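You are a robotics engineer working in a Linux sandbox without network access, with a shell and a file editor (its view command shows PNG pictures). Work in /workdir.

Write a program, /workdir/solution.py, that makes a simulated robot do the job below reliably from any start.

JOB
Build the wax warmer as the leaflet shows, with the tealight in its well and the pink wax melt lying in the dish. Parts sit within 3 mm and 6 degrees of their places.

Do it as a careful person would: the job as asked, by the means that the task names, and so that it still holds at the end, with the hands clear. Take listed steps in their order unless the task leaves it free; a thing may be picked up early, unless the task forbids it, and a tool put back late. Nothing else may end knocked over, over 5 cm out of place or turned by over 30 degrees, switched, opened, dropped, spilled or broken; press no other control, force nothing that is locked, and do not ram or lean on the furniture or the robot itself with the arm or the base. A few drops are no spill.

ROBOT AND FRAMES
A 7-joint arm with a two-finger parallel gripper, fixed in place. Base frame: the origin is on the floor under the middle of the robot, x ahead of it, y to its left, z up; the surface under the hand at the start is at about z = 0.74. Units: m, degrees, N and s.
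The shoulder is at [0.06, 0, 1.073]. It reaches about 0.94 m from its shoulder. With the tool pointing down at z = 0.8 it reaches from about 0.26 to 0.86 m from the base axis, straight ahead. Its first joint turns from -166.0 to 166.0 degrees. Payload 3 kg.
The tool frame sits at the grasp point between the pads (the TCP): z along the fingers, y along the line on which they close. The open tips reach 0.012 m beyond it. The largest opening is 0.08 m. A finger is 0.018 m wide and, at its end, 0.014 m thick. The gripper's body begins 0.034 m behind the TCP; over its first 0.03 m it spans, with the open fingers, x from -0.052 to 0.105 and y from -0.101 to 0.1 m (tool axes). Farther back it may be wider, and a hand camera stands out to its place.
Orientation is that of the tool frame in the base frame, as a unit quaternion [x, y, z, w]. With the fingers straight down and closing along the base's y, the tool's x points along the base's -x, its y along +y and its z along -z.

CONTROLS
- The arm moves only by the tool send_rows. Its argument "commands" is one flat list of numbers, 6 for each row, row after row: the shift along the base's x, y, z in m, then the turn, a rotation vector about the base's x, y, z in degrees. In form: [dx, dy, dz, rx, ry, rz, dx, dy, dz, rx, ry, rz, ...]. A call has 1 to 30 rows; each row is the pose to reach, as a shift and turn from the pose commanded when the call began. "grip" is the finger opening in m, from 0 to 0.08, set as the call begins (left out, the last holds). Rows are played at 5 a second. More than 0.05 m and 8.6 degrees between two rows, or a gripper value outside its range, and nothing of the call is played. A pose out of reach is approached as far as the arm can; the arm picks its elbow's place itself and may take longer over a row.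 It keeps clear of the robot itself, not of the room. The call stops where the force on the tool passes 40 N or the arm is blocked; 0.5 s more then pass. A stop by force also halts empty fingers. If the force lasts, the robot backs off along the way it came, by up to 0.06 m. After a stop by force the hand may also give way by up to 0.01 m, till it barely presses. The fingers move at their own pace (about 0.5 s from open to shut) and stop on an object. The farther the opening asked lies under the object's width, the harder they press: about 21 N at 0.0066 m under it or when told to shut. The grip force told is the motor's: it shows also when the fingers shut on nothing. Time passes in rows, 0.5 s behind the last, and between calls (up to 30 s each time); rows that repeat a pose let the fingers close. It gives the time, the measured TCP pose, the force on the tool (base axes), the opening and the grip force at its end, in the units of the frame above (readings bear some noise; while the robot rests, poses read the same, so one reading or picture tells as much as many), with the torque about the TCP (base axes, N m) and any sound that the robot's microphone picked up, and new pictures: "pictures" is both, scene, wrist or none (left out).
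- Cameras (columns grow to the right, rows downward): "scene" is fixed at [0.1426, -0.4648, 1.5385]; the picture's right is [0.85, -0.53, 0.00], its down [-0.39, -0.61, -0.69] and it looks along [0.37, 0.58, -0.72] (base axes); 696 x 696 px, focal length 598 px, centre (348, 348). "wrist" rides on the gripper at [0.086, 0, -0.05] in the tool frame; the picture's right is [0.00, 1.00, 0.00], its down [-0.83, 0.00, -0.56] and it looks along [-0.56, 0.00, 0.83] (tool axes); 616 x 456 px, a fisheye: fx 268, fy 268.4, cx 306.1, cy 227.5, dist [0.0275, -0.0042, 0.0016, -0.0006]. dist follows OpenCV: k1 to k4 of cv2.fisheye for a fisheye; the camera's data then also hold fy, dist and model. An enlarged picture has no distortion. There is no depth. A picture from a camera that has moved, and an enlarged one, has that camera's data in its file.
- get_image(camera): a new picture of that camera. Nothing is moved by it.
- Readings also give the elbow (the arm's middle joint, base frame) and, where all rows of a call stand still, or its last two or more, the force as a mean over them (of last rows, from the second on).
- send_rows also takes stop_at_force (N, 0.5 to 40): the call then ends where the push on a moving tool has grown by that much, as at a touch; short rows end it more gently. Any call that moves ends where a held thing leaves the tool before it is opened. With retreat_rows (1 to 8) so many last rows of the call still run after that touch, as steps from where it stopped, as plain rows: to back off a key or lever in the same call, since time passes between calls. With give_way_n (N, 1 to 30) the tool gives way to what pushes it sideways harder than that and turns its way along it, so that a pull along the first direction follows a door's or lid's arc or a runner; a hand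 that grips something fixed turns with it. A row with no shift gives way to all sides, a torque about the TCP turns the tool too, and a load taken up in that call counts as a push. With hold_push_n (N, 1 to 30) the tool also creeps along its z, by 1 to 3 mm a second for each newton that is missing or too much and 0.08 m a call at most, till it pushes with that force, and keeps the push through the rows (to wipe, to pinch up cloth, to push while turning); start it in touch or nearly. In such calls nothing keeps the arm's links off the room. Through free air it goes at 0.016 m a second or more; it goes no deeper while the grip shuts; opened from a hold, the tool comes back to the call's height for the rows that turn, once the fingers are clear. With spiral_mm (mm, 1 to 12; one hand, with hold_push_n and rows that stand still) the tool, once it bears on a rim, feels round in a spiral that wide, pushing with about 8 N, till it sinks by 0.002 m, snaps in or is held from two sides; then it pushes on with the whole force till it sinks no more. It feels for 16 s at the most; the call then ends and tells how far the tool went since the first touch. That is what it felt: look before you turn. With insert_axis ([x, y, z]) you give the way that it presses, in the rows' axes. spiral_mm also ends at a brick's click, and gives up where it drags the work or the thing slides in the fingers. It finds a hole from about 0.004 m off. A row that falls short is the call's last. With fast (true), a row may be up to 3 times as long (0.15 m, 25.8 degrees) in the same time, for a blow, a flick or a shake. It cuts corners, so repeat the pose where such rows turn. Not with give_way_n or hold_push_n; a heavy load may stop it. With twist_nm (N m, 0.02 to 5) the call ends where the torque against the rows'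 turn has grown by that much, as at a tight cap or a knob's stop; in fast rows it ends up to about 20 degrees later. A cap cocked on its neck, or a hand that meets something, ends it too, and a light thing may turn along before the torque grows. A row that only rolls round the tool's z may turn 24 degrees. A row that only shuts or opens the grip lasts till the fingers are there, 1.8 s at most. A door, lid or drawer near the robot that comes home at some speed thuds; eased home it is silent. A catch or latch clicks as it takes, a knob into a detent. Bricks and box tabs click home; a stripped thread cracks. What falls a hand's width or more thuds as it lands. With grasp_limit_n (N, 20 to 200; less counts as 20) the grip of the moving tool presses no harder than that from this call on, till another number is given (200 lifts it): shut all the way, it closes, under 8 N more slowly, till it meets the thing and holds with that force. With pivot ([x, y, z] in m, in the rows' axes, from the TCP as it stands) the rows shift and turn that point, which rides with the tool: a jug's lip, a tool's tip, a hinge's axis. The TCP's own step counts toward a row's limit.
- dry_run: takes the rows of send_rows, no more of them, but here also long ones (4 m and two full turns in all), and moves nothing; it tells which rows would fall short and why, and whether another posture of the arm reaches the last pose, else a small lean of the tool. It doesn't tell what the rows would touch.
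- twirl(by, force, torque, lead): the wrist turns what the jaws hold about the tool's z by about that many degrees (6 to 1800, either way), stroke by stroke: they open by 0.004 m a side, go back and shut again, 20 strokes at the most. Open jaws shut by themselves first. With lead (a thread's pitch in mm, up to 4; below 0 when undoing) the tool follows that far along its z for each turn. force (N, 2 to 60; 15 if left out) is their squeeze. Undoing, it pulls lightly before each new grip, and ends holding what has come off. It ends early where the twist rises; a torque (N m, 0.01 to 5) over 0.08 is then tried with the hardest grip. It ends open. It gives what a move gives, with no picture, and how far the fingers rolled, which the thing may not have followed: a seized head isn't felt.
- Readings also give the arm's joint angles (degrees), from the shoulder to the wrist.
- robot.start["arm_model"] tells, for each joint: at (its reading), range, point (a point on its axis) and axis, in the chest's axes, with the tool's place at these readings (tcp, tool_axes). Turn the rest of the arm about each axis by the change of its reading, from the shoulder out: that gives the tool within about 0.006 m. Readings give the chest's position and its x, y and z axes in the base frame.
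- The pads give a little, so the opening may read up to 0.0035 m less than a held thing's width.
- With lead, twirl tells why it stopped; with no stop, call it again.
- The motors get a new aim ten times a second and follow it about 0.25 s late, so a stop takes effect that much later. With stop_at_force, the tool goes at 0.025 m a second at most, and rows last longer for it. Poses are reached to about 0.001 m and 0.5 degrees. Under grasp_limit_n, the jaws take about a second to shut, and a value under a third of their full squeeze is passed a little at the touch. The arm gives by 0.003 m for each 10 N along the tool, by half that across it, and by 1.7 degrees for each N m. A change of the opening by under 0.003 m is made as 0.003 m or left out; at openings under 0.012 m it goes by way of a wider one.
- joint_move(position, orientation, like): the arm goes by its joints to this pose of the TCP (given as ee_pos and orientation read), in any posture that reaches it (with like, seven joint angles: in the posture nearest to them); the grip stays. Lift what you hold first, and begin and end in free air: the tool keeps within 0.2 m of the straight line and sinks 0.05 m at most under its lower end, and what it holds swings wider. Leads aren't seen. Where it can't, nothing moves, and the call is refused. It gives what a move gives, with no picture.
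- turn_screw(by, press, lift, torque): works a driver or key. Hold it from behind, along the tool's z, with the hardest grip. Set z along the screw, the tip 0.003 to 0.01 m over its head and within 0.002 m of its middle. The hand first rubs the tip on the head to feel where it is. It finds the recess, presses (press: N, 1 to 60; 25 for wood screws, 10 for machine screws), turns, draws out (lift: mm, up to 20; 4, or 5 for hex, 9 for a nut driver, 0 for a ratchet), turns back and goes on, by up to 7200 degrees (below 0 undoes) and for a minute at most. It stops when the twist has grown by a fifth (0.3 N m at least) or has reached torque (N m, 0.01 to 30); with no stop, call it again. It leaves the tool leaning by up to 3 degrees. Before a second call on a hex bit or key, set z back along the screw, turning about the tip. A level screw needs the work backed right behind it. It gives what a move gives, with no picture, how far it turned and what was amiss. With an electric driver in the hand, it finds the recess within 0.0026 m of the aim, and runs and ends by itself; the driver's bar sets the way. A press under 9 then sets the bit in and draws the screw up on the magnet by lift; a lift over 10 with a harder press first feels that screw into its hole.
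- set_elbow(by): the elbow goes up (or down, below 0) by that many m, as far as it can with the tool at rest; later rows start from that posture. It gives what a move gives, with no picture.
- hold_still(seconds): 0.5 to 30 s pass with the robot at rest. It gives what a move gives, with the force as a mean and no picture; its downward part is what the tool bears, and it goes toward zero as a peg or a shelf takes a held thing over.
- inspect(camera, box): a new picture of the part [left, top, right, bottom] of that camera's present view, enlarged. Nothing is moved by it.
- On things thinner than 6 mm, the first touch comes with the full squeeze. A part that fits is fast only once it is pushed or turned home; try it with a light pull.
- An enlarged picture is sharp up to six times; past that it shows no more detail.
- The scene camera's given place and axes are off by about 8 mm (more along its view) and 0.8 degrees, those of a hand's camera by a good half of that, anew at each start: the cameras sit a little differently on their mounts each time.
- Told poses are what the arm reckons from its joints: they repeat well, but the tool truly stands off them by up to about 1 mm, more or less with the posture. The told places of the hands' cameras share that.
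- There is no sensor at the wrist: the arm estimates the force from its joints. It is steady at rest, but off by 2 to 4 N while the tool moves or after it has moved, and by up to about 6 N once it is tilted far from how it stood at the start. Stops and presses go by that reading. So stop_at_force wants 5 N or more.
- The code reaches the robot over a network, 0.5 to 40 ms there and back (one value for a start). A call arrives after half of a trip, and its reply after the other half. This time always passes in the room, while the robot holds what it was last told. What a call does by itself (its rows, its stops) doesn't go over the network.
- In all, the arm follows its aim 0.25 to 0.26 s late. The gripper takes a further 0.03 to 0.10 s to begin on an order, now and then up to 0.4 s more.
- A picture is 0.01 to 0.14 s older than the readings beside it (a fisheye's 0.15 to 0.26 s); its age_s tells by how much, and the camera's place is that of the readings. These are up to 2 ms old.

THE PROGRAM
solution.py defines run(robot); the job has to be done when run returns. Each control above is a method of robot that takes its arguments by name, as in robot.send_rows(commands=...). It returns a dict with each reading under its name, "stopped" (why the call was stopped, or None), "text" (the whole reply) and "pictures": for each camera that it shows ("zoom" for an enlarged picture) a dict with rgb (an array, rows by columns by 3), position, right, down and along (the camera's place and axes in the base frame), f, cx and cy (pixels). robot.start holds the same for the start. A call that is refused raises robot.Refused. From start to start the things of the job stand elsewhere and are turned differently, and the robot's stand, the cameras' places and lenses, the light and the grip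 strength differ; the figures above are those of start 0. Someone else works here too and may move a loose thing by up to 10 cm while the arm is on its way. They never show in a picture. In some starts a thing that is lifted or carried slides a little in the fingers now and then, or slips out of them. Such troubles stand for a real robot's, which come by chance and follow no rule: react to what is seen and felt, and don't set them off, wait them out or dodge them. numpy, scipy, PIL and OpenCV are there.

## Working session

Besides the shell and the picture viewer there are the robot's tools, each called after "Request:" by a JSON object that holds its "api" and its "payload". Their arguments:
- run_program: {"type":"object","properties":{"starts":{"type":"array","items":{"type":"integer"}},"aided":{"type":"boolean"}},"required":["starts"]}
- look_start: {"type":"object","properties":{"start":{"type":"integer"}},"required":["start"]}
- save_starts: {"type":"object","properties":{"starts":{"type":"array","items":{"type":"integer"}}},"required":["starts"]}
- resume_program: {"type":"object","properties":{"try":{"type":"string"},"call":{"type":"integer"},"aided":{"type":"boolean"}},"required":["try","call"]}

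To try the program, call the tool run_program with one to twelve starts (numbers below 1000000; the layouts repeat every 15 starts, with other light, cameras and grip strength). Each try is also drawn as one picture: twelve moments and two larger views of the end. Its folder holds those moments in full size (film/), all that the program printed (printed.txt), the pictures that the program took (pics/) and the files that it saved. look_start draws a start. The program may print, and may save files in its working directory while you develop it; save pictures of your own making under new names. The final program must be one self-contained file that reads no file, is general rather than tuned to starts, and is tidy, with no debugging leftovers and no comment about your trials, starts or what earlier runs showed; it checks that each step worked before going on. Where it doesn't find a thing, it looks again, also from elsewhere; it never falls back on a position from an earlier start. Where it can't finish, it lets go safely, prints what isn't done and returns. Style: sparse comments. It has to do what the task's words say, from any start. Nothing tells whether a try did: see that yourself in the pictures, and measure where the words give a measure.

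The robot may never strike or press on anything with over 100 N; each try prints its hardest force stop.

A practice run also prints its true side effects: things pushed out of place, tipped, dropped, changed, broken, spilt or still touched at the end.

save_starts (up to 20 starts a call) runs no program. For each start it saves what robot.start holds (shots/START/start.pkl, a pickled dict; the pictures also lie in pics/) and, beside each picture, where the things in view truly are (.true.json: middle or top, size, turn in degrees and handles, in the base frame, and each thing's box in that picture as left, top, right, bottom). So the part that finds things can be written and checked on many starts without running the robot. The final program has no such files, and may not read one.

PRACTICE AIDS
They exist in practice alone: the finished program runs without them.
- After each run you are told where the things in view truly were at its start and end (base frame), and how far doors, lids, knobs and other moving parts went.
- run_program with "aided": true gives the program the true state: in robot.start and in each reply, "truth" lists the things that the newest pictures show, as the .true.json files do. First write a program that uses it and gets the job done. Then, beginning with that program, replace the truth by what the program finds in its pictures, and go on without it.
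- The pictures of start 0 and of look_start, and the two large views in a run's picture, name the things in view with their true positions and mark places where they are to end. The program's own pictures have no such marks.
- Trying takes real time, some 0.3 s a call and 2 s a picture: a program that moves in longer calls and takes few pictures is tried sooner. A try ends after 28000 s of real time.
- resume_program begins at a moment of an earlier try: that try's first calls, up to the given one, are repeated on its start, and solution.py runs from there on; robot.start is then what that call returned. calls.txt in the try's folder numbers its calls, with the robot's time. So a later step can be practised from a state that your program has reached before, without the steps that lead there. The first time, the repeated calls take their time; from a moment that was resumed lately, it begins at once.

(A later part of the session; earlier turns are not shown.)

View /workdir/m0.png

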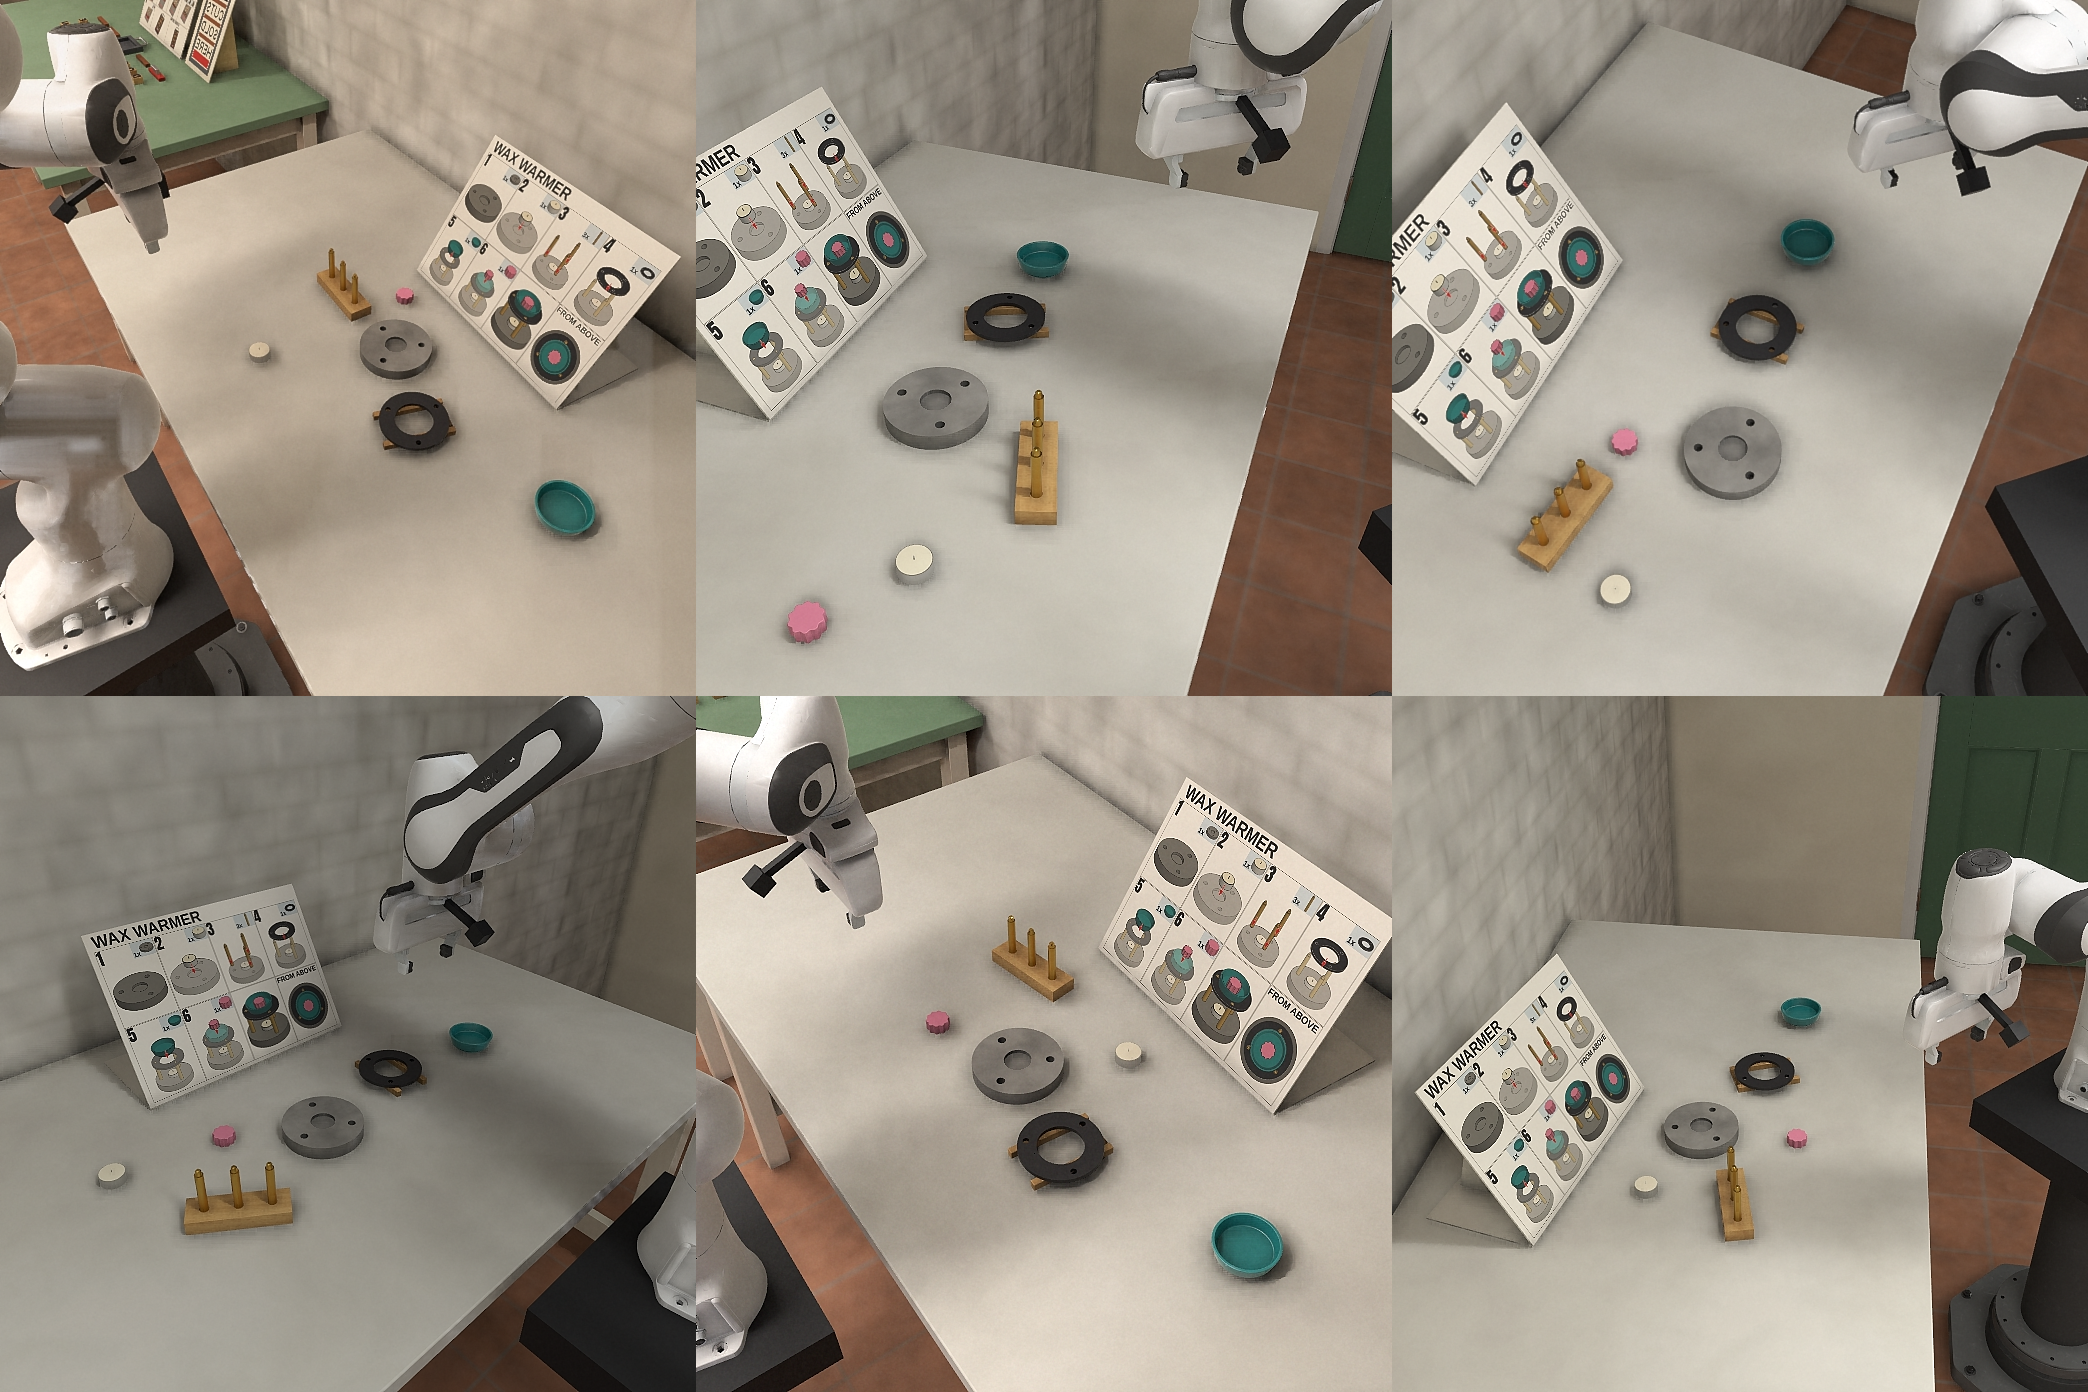

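View /workdir/m1.png

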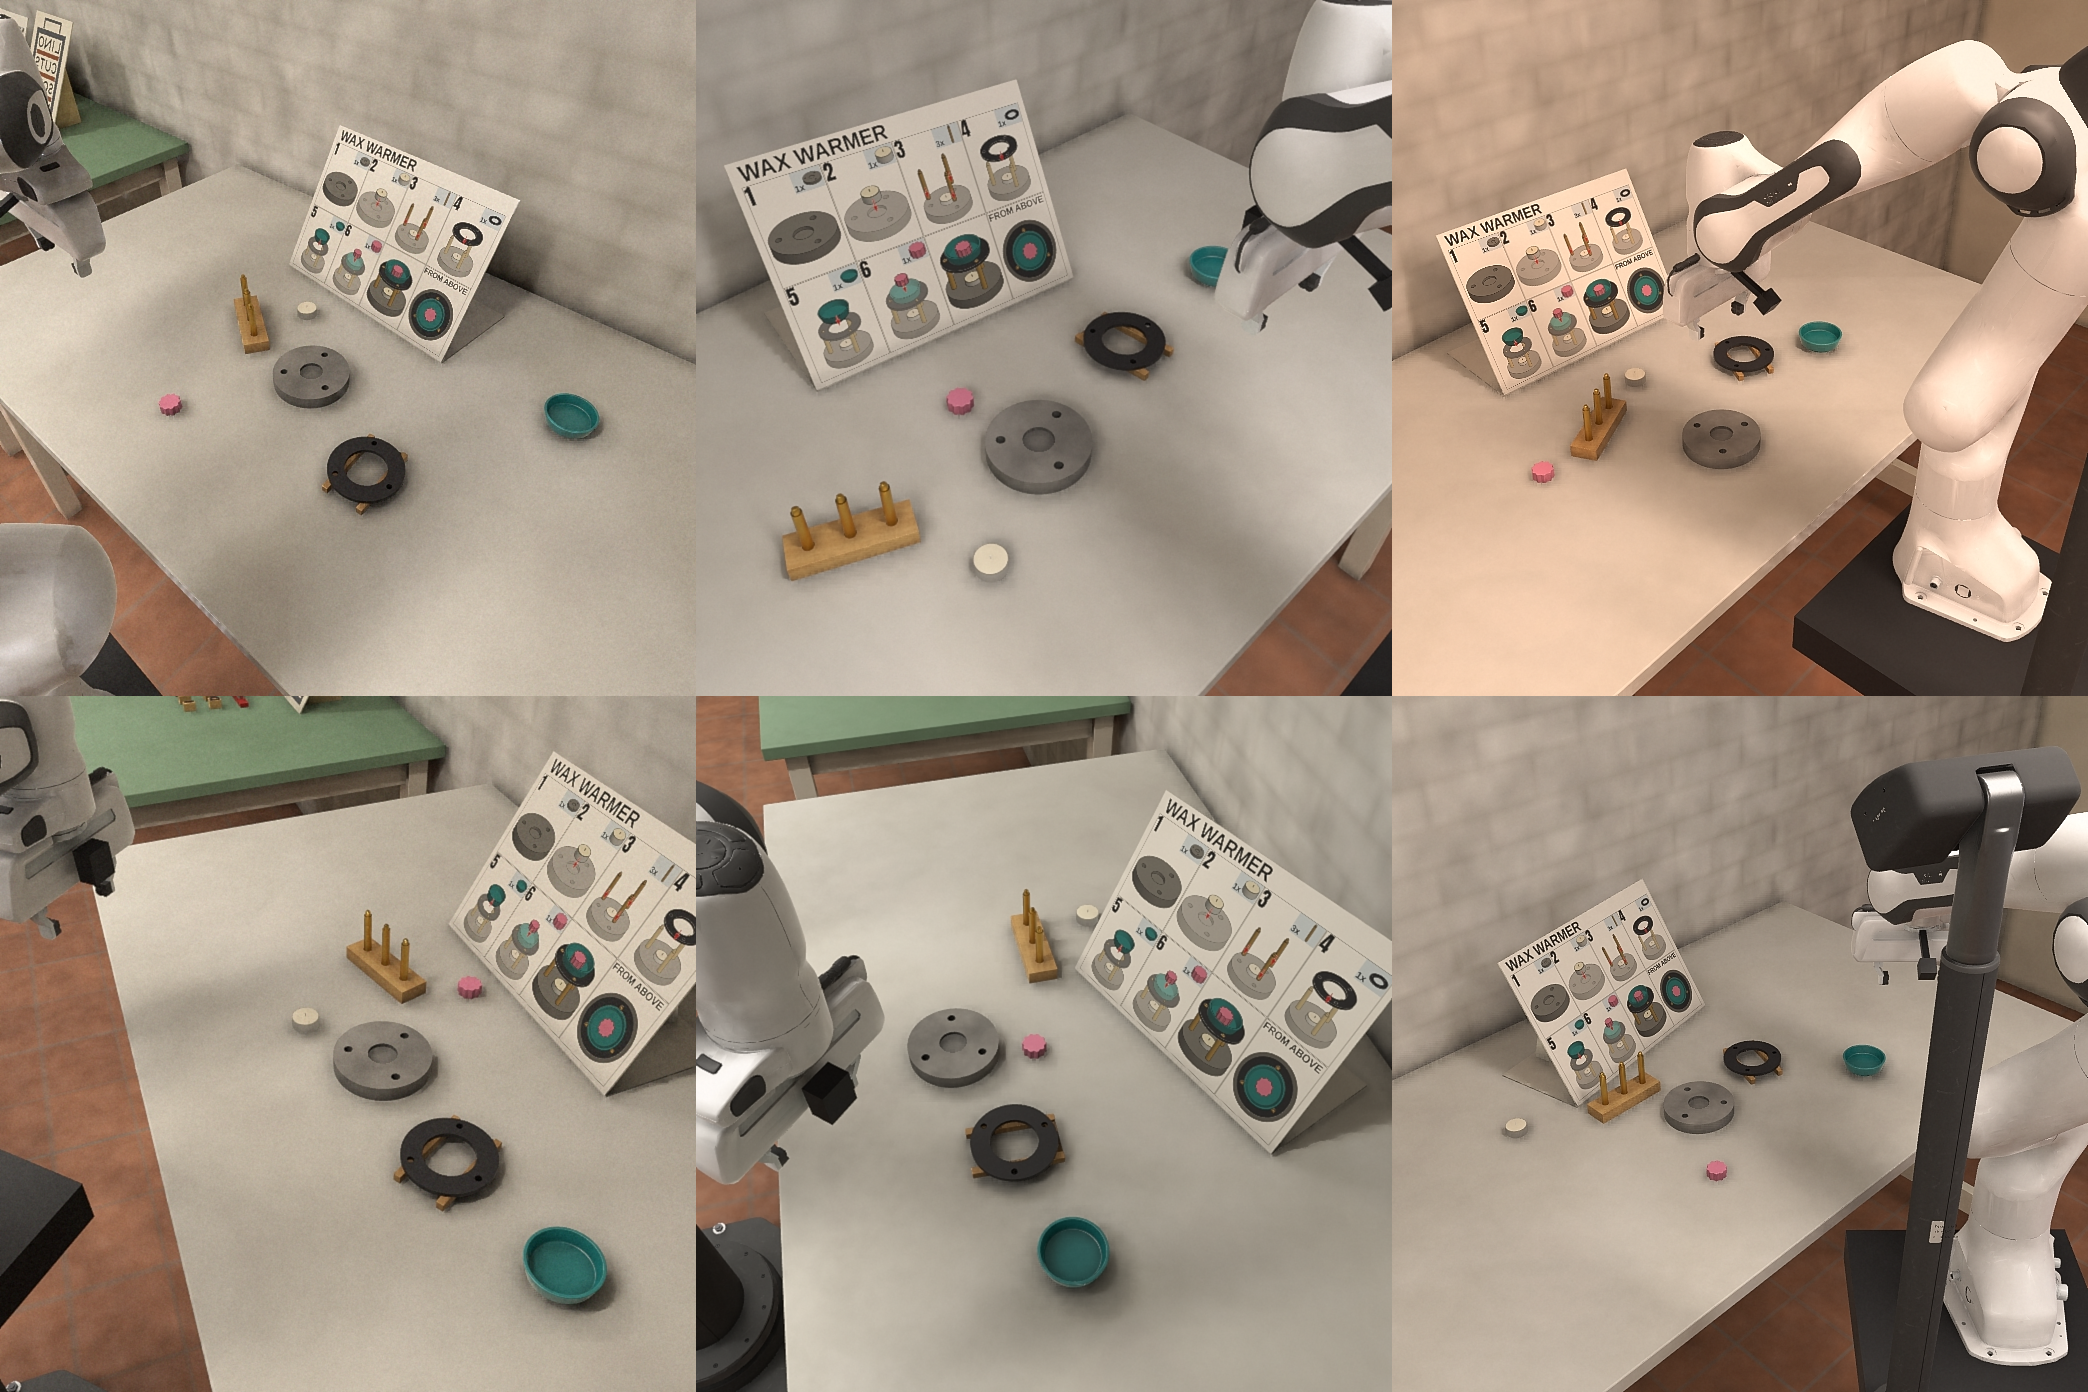

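View /workdir/m2.png

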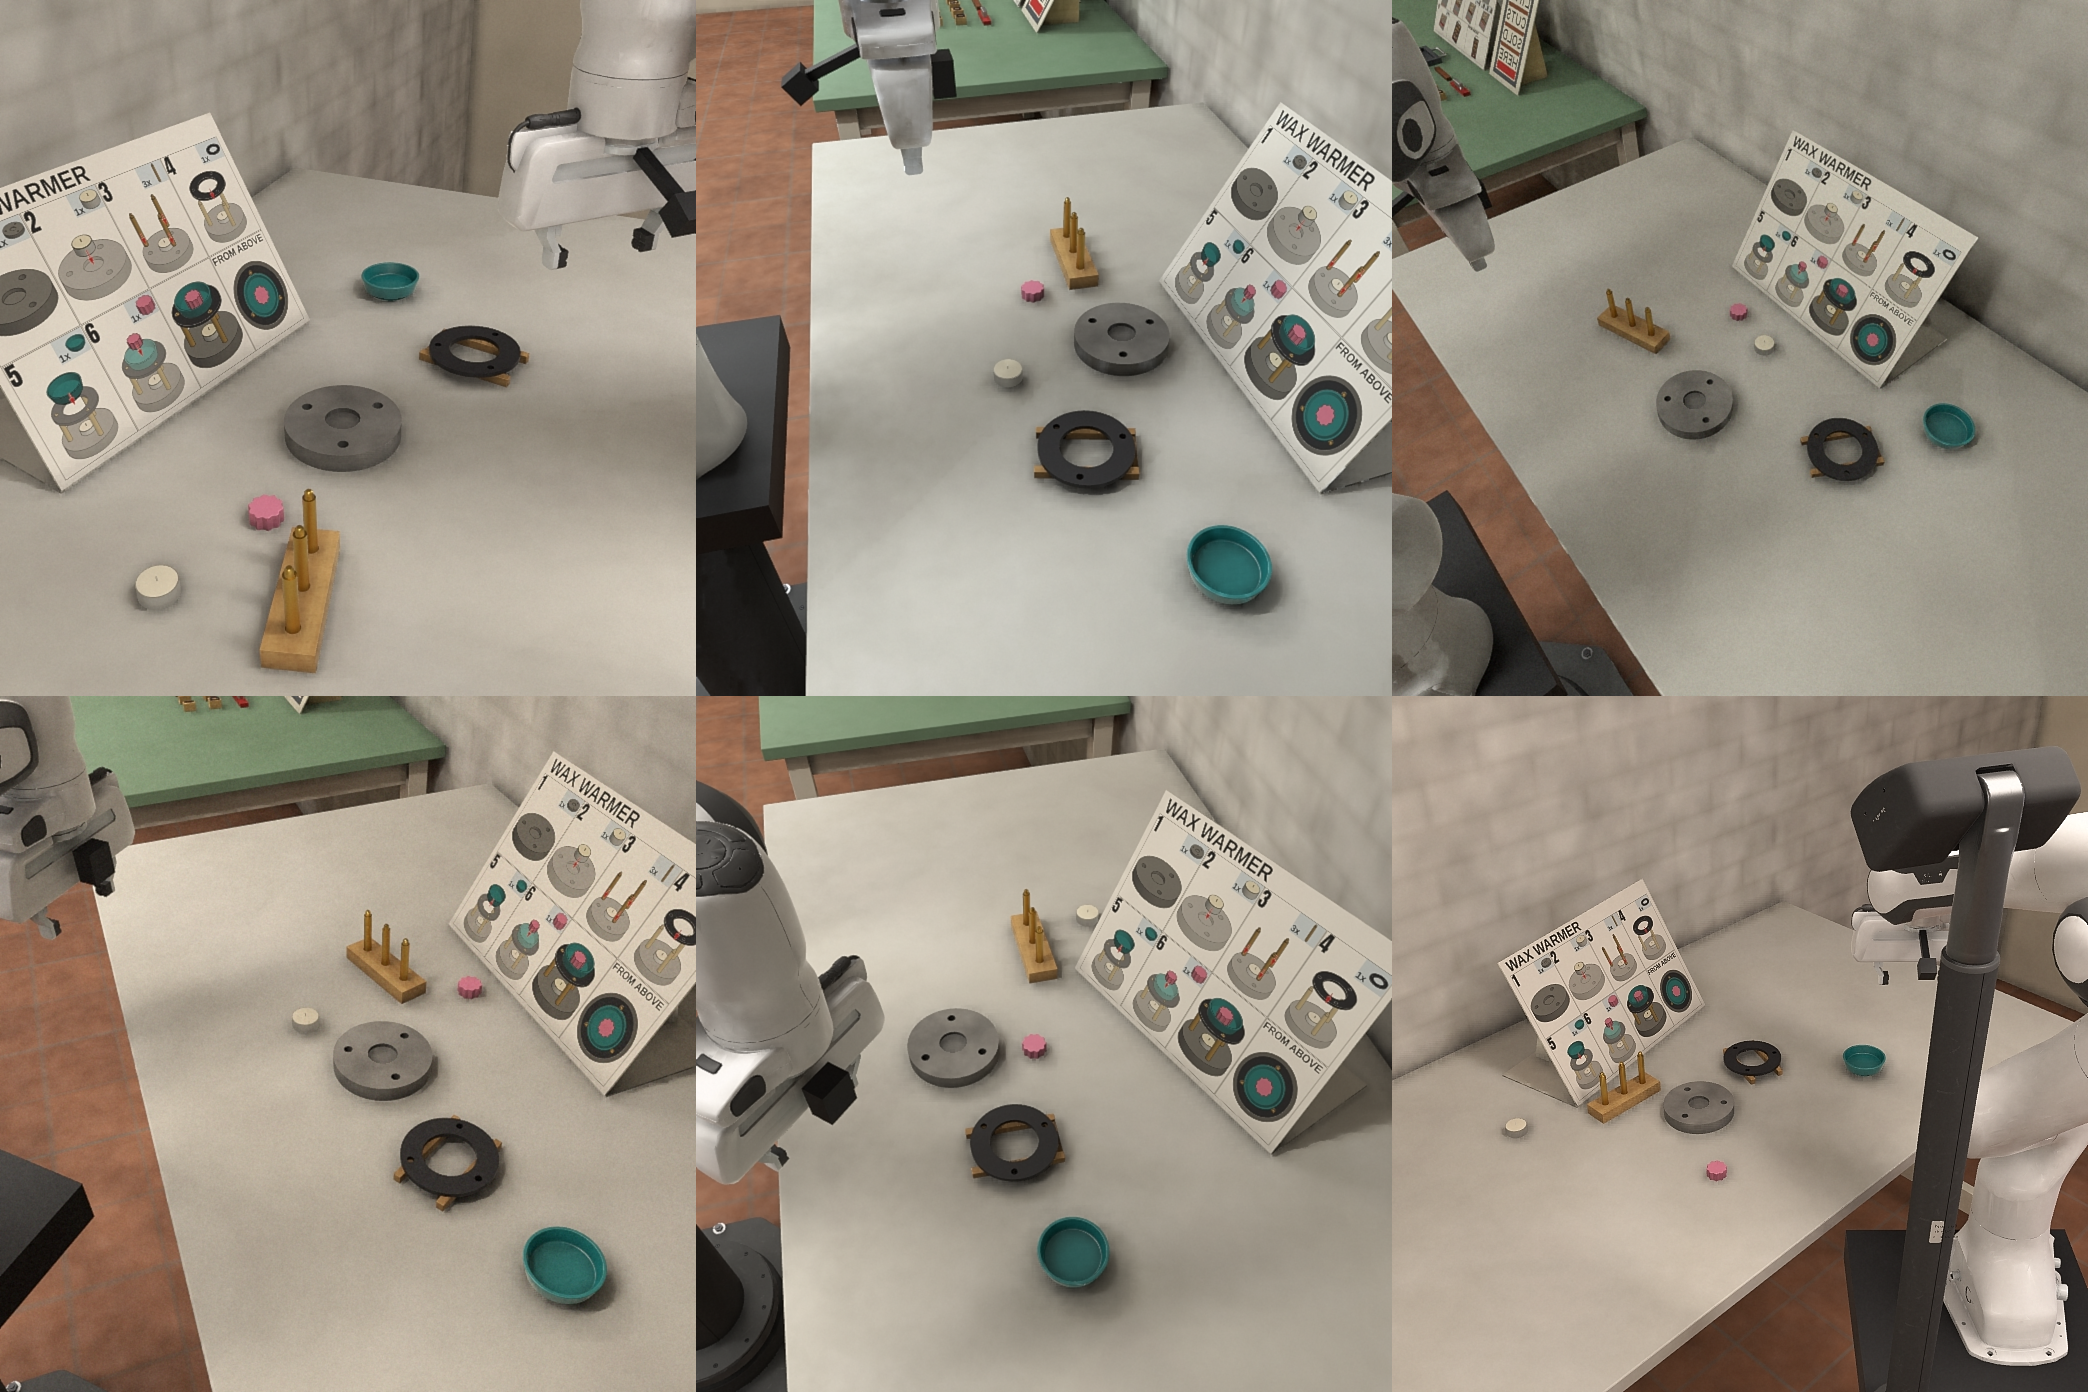

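```bash
cd /workdir; cat > solution.py <<'E'
import numpy as np
from PIL import Image
from scipy.spatial.transform import Rotation as R
def run(robot):
    print(robot.start.get('truth'))
    def z(name,cam,box):
        r=robot.inspect(camera=cam,box=box)
        p=r['pictures']['zoom']
        print(name,{k:(v if k!='rgb' else v.shape) for k,v in p.items()}, r['time'] if 'time' in r else None, list(r.keys()))
        print(r['text'])
        Image.fromarray(p['rgb']).save(name+'.png')
    z('leaf','scene',[20,70,390,400])
    z('leafA','scene',[30,130,220,320])
    z('leafB','scene',[180,80,370,270])
    z('leafC','scene',[70,220,250,400])
    z('leafD','scene',[220,170,390,340])
    z('posts','scene',[75,450,235,610])
    z('post','scene',[80,490,140,570])
    z('foot','scene',[275,380,410,510])
    z('ring','scene',[365,285,490,410])
    z('tea','scene',[255,520,335,600])
    z('wr','wrist',[200,150,400,350])
E
```

```text
(no output)
```

Request:
{"api": "run_program", "payload": {"starts": [7], "aided": true}}

```text
start 7: the program ran to its end; ended at 3 s after 11 calls; force stops 0; side effects: none; picture: runs/002_start7/film.png
truly, at the start (base frame, m): warmer foot middle [0.576, -0.024, 0.751], turned 78.0 degrees; brass post middle [0.635, 0.256, 0.788], turned -113.0 degrees; brass post middle [0.618, 0.215, 0.788], turned -113.0 degrees; brass post middle [0.6, 0.173, 0.788], turned -113.0 degrees; tealight middle [0.494, 0.122, 0.748], turned 150.0 degrees; dish ring middle [0.63, -0.237, 0.755], turned -63.0 degrees; wax dish middle [0.645, -0.461, 0.755], turned -57.0 degrees; wax melt middle [0.699, -0.001, 0.748], turned 44.0 degrees; ring rest middle [0.63, -0.237, 0.746], turned -83.0 degrees
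truly, at the end (base frame, m): warmer foot middle [0.576, -0.024, 0.751], turned 78.0 degrees; brass post middle [0.635, 0.256, 0.788], turned -113.0 degrees; brass post middle [0.618, 0.215, 0.788], turned -113.0 degrees; brass post middle [0.6, 0.173, 0.788], turned -113.0 degrees; tealight middle [0.494, 0.122, 0.748], turned 150.0 degrees; dish ring middle [0.63, -0.237, 0.755], turned -63.0 degrees; wax dish middle [0.645, -0.461, 0.755], turned -57.0 degrees; wax melt middle [0.699, -0.001, 0.748], turned 44.0 degrees; ring rest middle [0.63, -0.237, 0.746], turned -83.0 degrees
, 'pictures']
4.09 times; it has an f, cx and cy of its own
posts {'position': array([0.1367, 0.3865, 1.491 ]), 'right': array([-0.6778, -0.7353,  0.    ]), 'down': array([-0.5114,  0.4714, -0.7185]), 'along': array([ 0.5283, -0.487 , -0.6955]), 'f': 3373.6, 'cx': 1187.5, 'cy': -443.7, 'age_s': 0.087, 'rgb': (696, 696, 3)} None ['stopped', 'text', '4.35 times; it has an f, cx and cy of its own', 'truth', 'pictures']
4.35 times; it has an f, cx and cy of its own
post {'position': array([0.1367, 0.3865, 1.491 ]), 'right': array([-0.6778, -0.7353,  0.    ]), 'down': array([-0.5114,  0.4714, -0.7185]), 'along': array([ 0.5283, -0.487 , -0.6955]), 'f': 6747.2, 'cx': 2418.6, 'cy': -1235.4, 'age_s': 0.095, 'rgb': (696, 696, 3)} None ['stopped', 'text', '8.70 times; it has an f, cx and cy of its own', 'truth', 'pictures']
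8.70 times; it has an f, cx and cy of its own
foot {'position': array([0.1367, 0.3865, 1.491 ]), 'right': array([-0.6778, -0.7353,  0.    ]), 'down': array([-0.5114,  0.4714, -0.7185]), 'along': array([ 0.5283, -0.487 , -0.6955]), 'f': 3998.3, 'cx': 376.4, 'cy': -152.1, 'age_s': 0.104, 'rgb': (696, 696, 3)} None ['stopped', 'text', '5.16 times; it has an f, cx and cy of its own', 'truth', 'pictures']
5.16 times; it has an f, cx and cy of its own
ring {'position': array([0.1367, 0.3865, 1.491 ]), 'right': array([-0.6778, -0.7353,  0.    ]), 'down': array([-0.5114,  0.4714, -0.7185]), 'along': array([ 0.5283, -0.487 , -0.6955]), 'f': 4318.2, 'cx': -94.7, 'cy': 350.8, 'age_s': 0.112, 'rgb': (696, 696, 3)} None ['stopped', 'text', '5.57 times; it has an f, cx and cy of its own', 'truth', 'pictures']
5.57 times; it has an f, cx and cy of its own
tea {'position': array([0.1367, 0.3865, 1.491 ]), 'right': array([-0.6778, -0.7353,  0.    ]), 'down': array([-0.5114,  0.4714, -0.7185]), 'along': array([ 0.5283, -0.487 , -0.6955]), 'f': 6747.2, 'cx': 809.1, 'cy': -1496.4, 'age_s': 0.11, 'rgb': (696, 696, 3)} None ['stopped', 'text', '8.70 times; it has an f, cx and cy of its own', 'truth', 'pictures']
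8.70 times; it has an f, cx and cy of its own
wr {'position': array([ 0.3088, -0.1762,  1.0589]), 'right': array([-1.e-04,  1.e+00, -8.e-04]), 'down': array([8.262e-01, 5.000e-04, 5.635e-01]), 'along': array([ 5.635e-01, -4.000e-04, -8.262e-01]), 'f': 735.5, 'cx': 328.4, 'cy': 233.1, 'age_s': 0.173, 'rgb': (616, 616, 3)} None ['stopped', 'text', '2.74 times; it has an f, cx and cy of its own', 'truth', 'pictures']
2.74 times; it has an f, cx and cy of its own
```

```bash
cd /workdir; ls runs/*; ls runs/002_start7/*; cat runs/002_start7/calls.txt; cd runs/002_start7; python3 -c "
from PIL import Image
import glob
def f(n): return glob.glob('**/'+n+'.png',recursive=True)[0]
W=Image.new('RGB',(696*2,696*2))
for i,n in enumerate(['leafA','leafB','leafC','leafD']): W.paste(Image.open(f(n)),(696*(i%2),696*(i//2)))
W.save('/workdir/a.png')
W=Image.new('RGB',(696*3,696*2))
for i,n in enumerate(['posts','post','foot','ring','tea','wr']): W.paste(Image.open(f(n)),(696*(i%3),696*(i//3)))
W.save('/workdir/b.png')
"
```

```text
calls.txt
film
film.png
foot.png
leaf.png
leafA.png
leafB.png
leafC.png
leafD.png
pics
post.png
posts.png
printed.txt
ring.png
solution.py
tea.png
wr.png
runs/002_start7/calls.txt
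runs/002_start7/film.png
runs/002_start7/foot.png
runs/002_start7/leaf.png
runs/002_start7/leafA.png
runs/002_start7/leafB.png
runs/002_start7/leafC.png
runs/002_start7/leafD.png
runs/002_start7/post.png
runs/002_start7/posts.png
runs/002_start7/printed.txt
runs/002_start7/ring.png
runs/002_start7/solution.py
runs/002_start7/tea.png
runs/002_start7/wr.png

runs/002_start7/film:
00_0s.png
01_0s.png
02_0s.png
03_0s.png
04_0s.png
05_0s.png
06_3s.png
07_3s.png
08_3s.png
09_3s.png
10_3s.png
11_3s.png

runs/002_start7/pics:
000_scene.json
000_scene.png
000_wrist.json
000_wrist.png
001_zoom.json
001_zoom.png
002_zoom.json
002_zoom.png
003_zoom.json
003_zoom.png
004_zoom.json
004_zoom.png
005_zoom.json
005_zoom.png
006_zoom.json
006_zoom.png
007_zoom.json
007_zoom.png
008_zoom.json
008_zoom.png
009_zoom.json
009_zoom.png
010_zoom.json
010_zoom.png
011_zoom.json
011_zoom.png
1 0.1 s inspect
2 0.3 s inspect
3 0.7 s inspect
4 0.9 s inspect
5 1.3 s inspect
6 1.5 s inspect
7 1.9 s inspect
8 2.2 s inspect
9 2.6 s inspect
10 2.9 s inspect
11 3.2 s inspect
```

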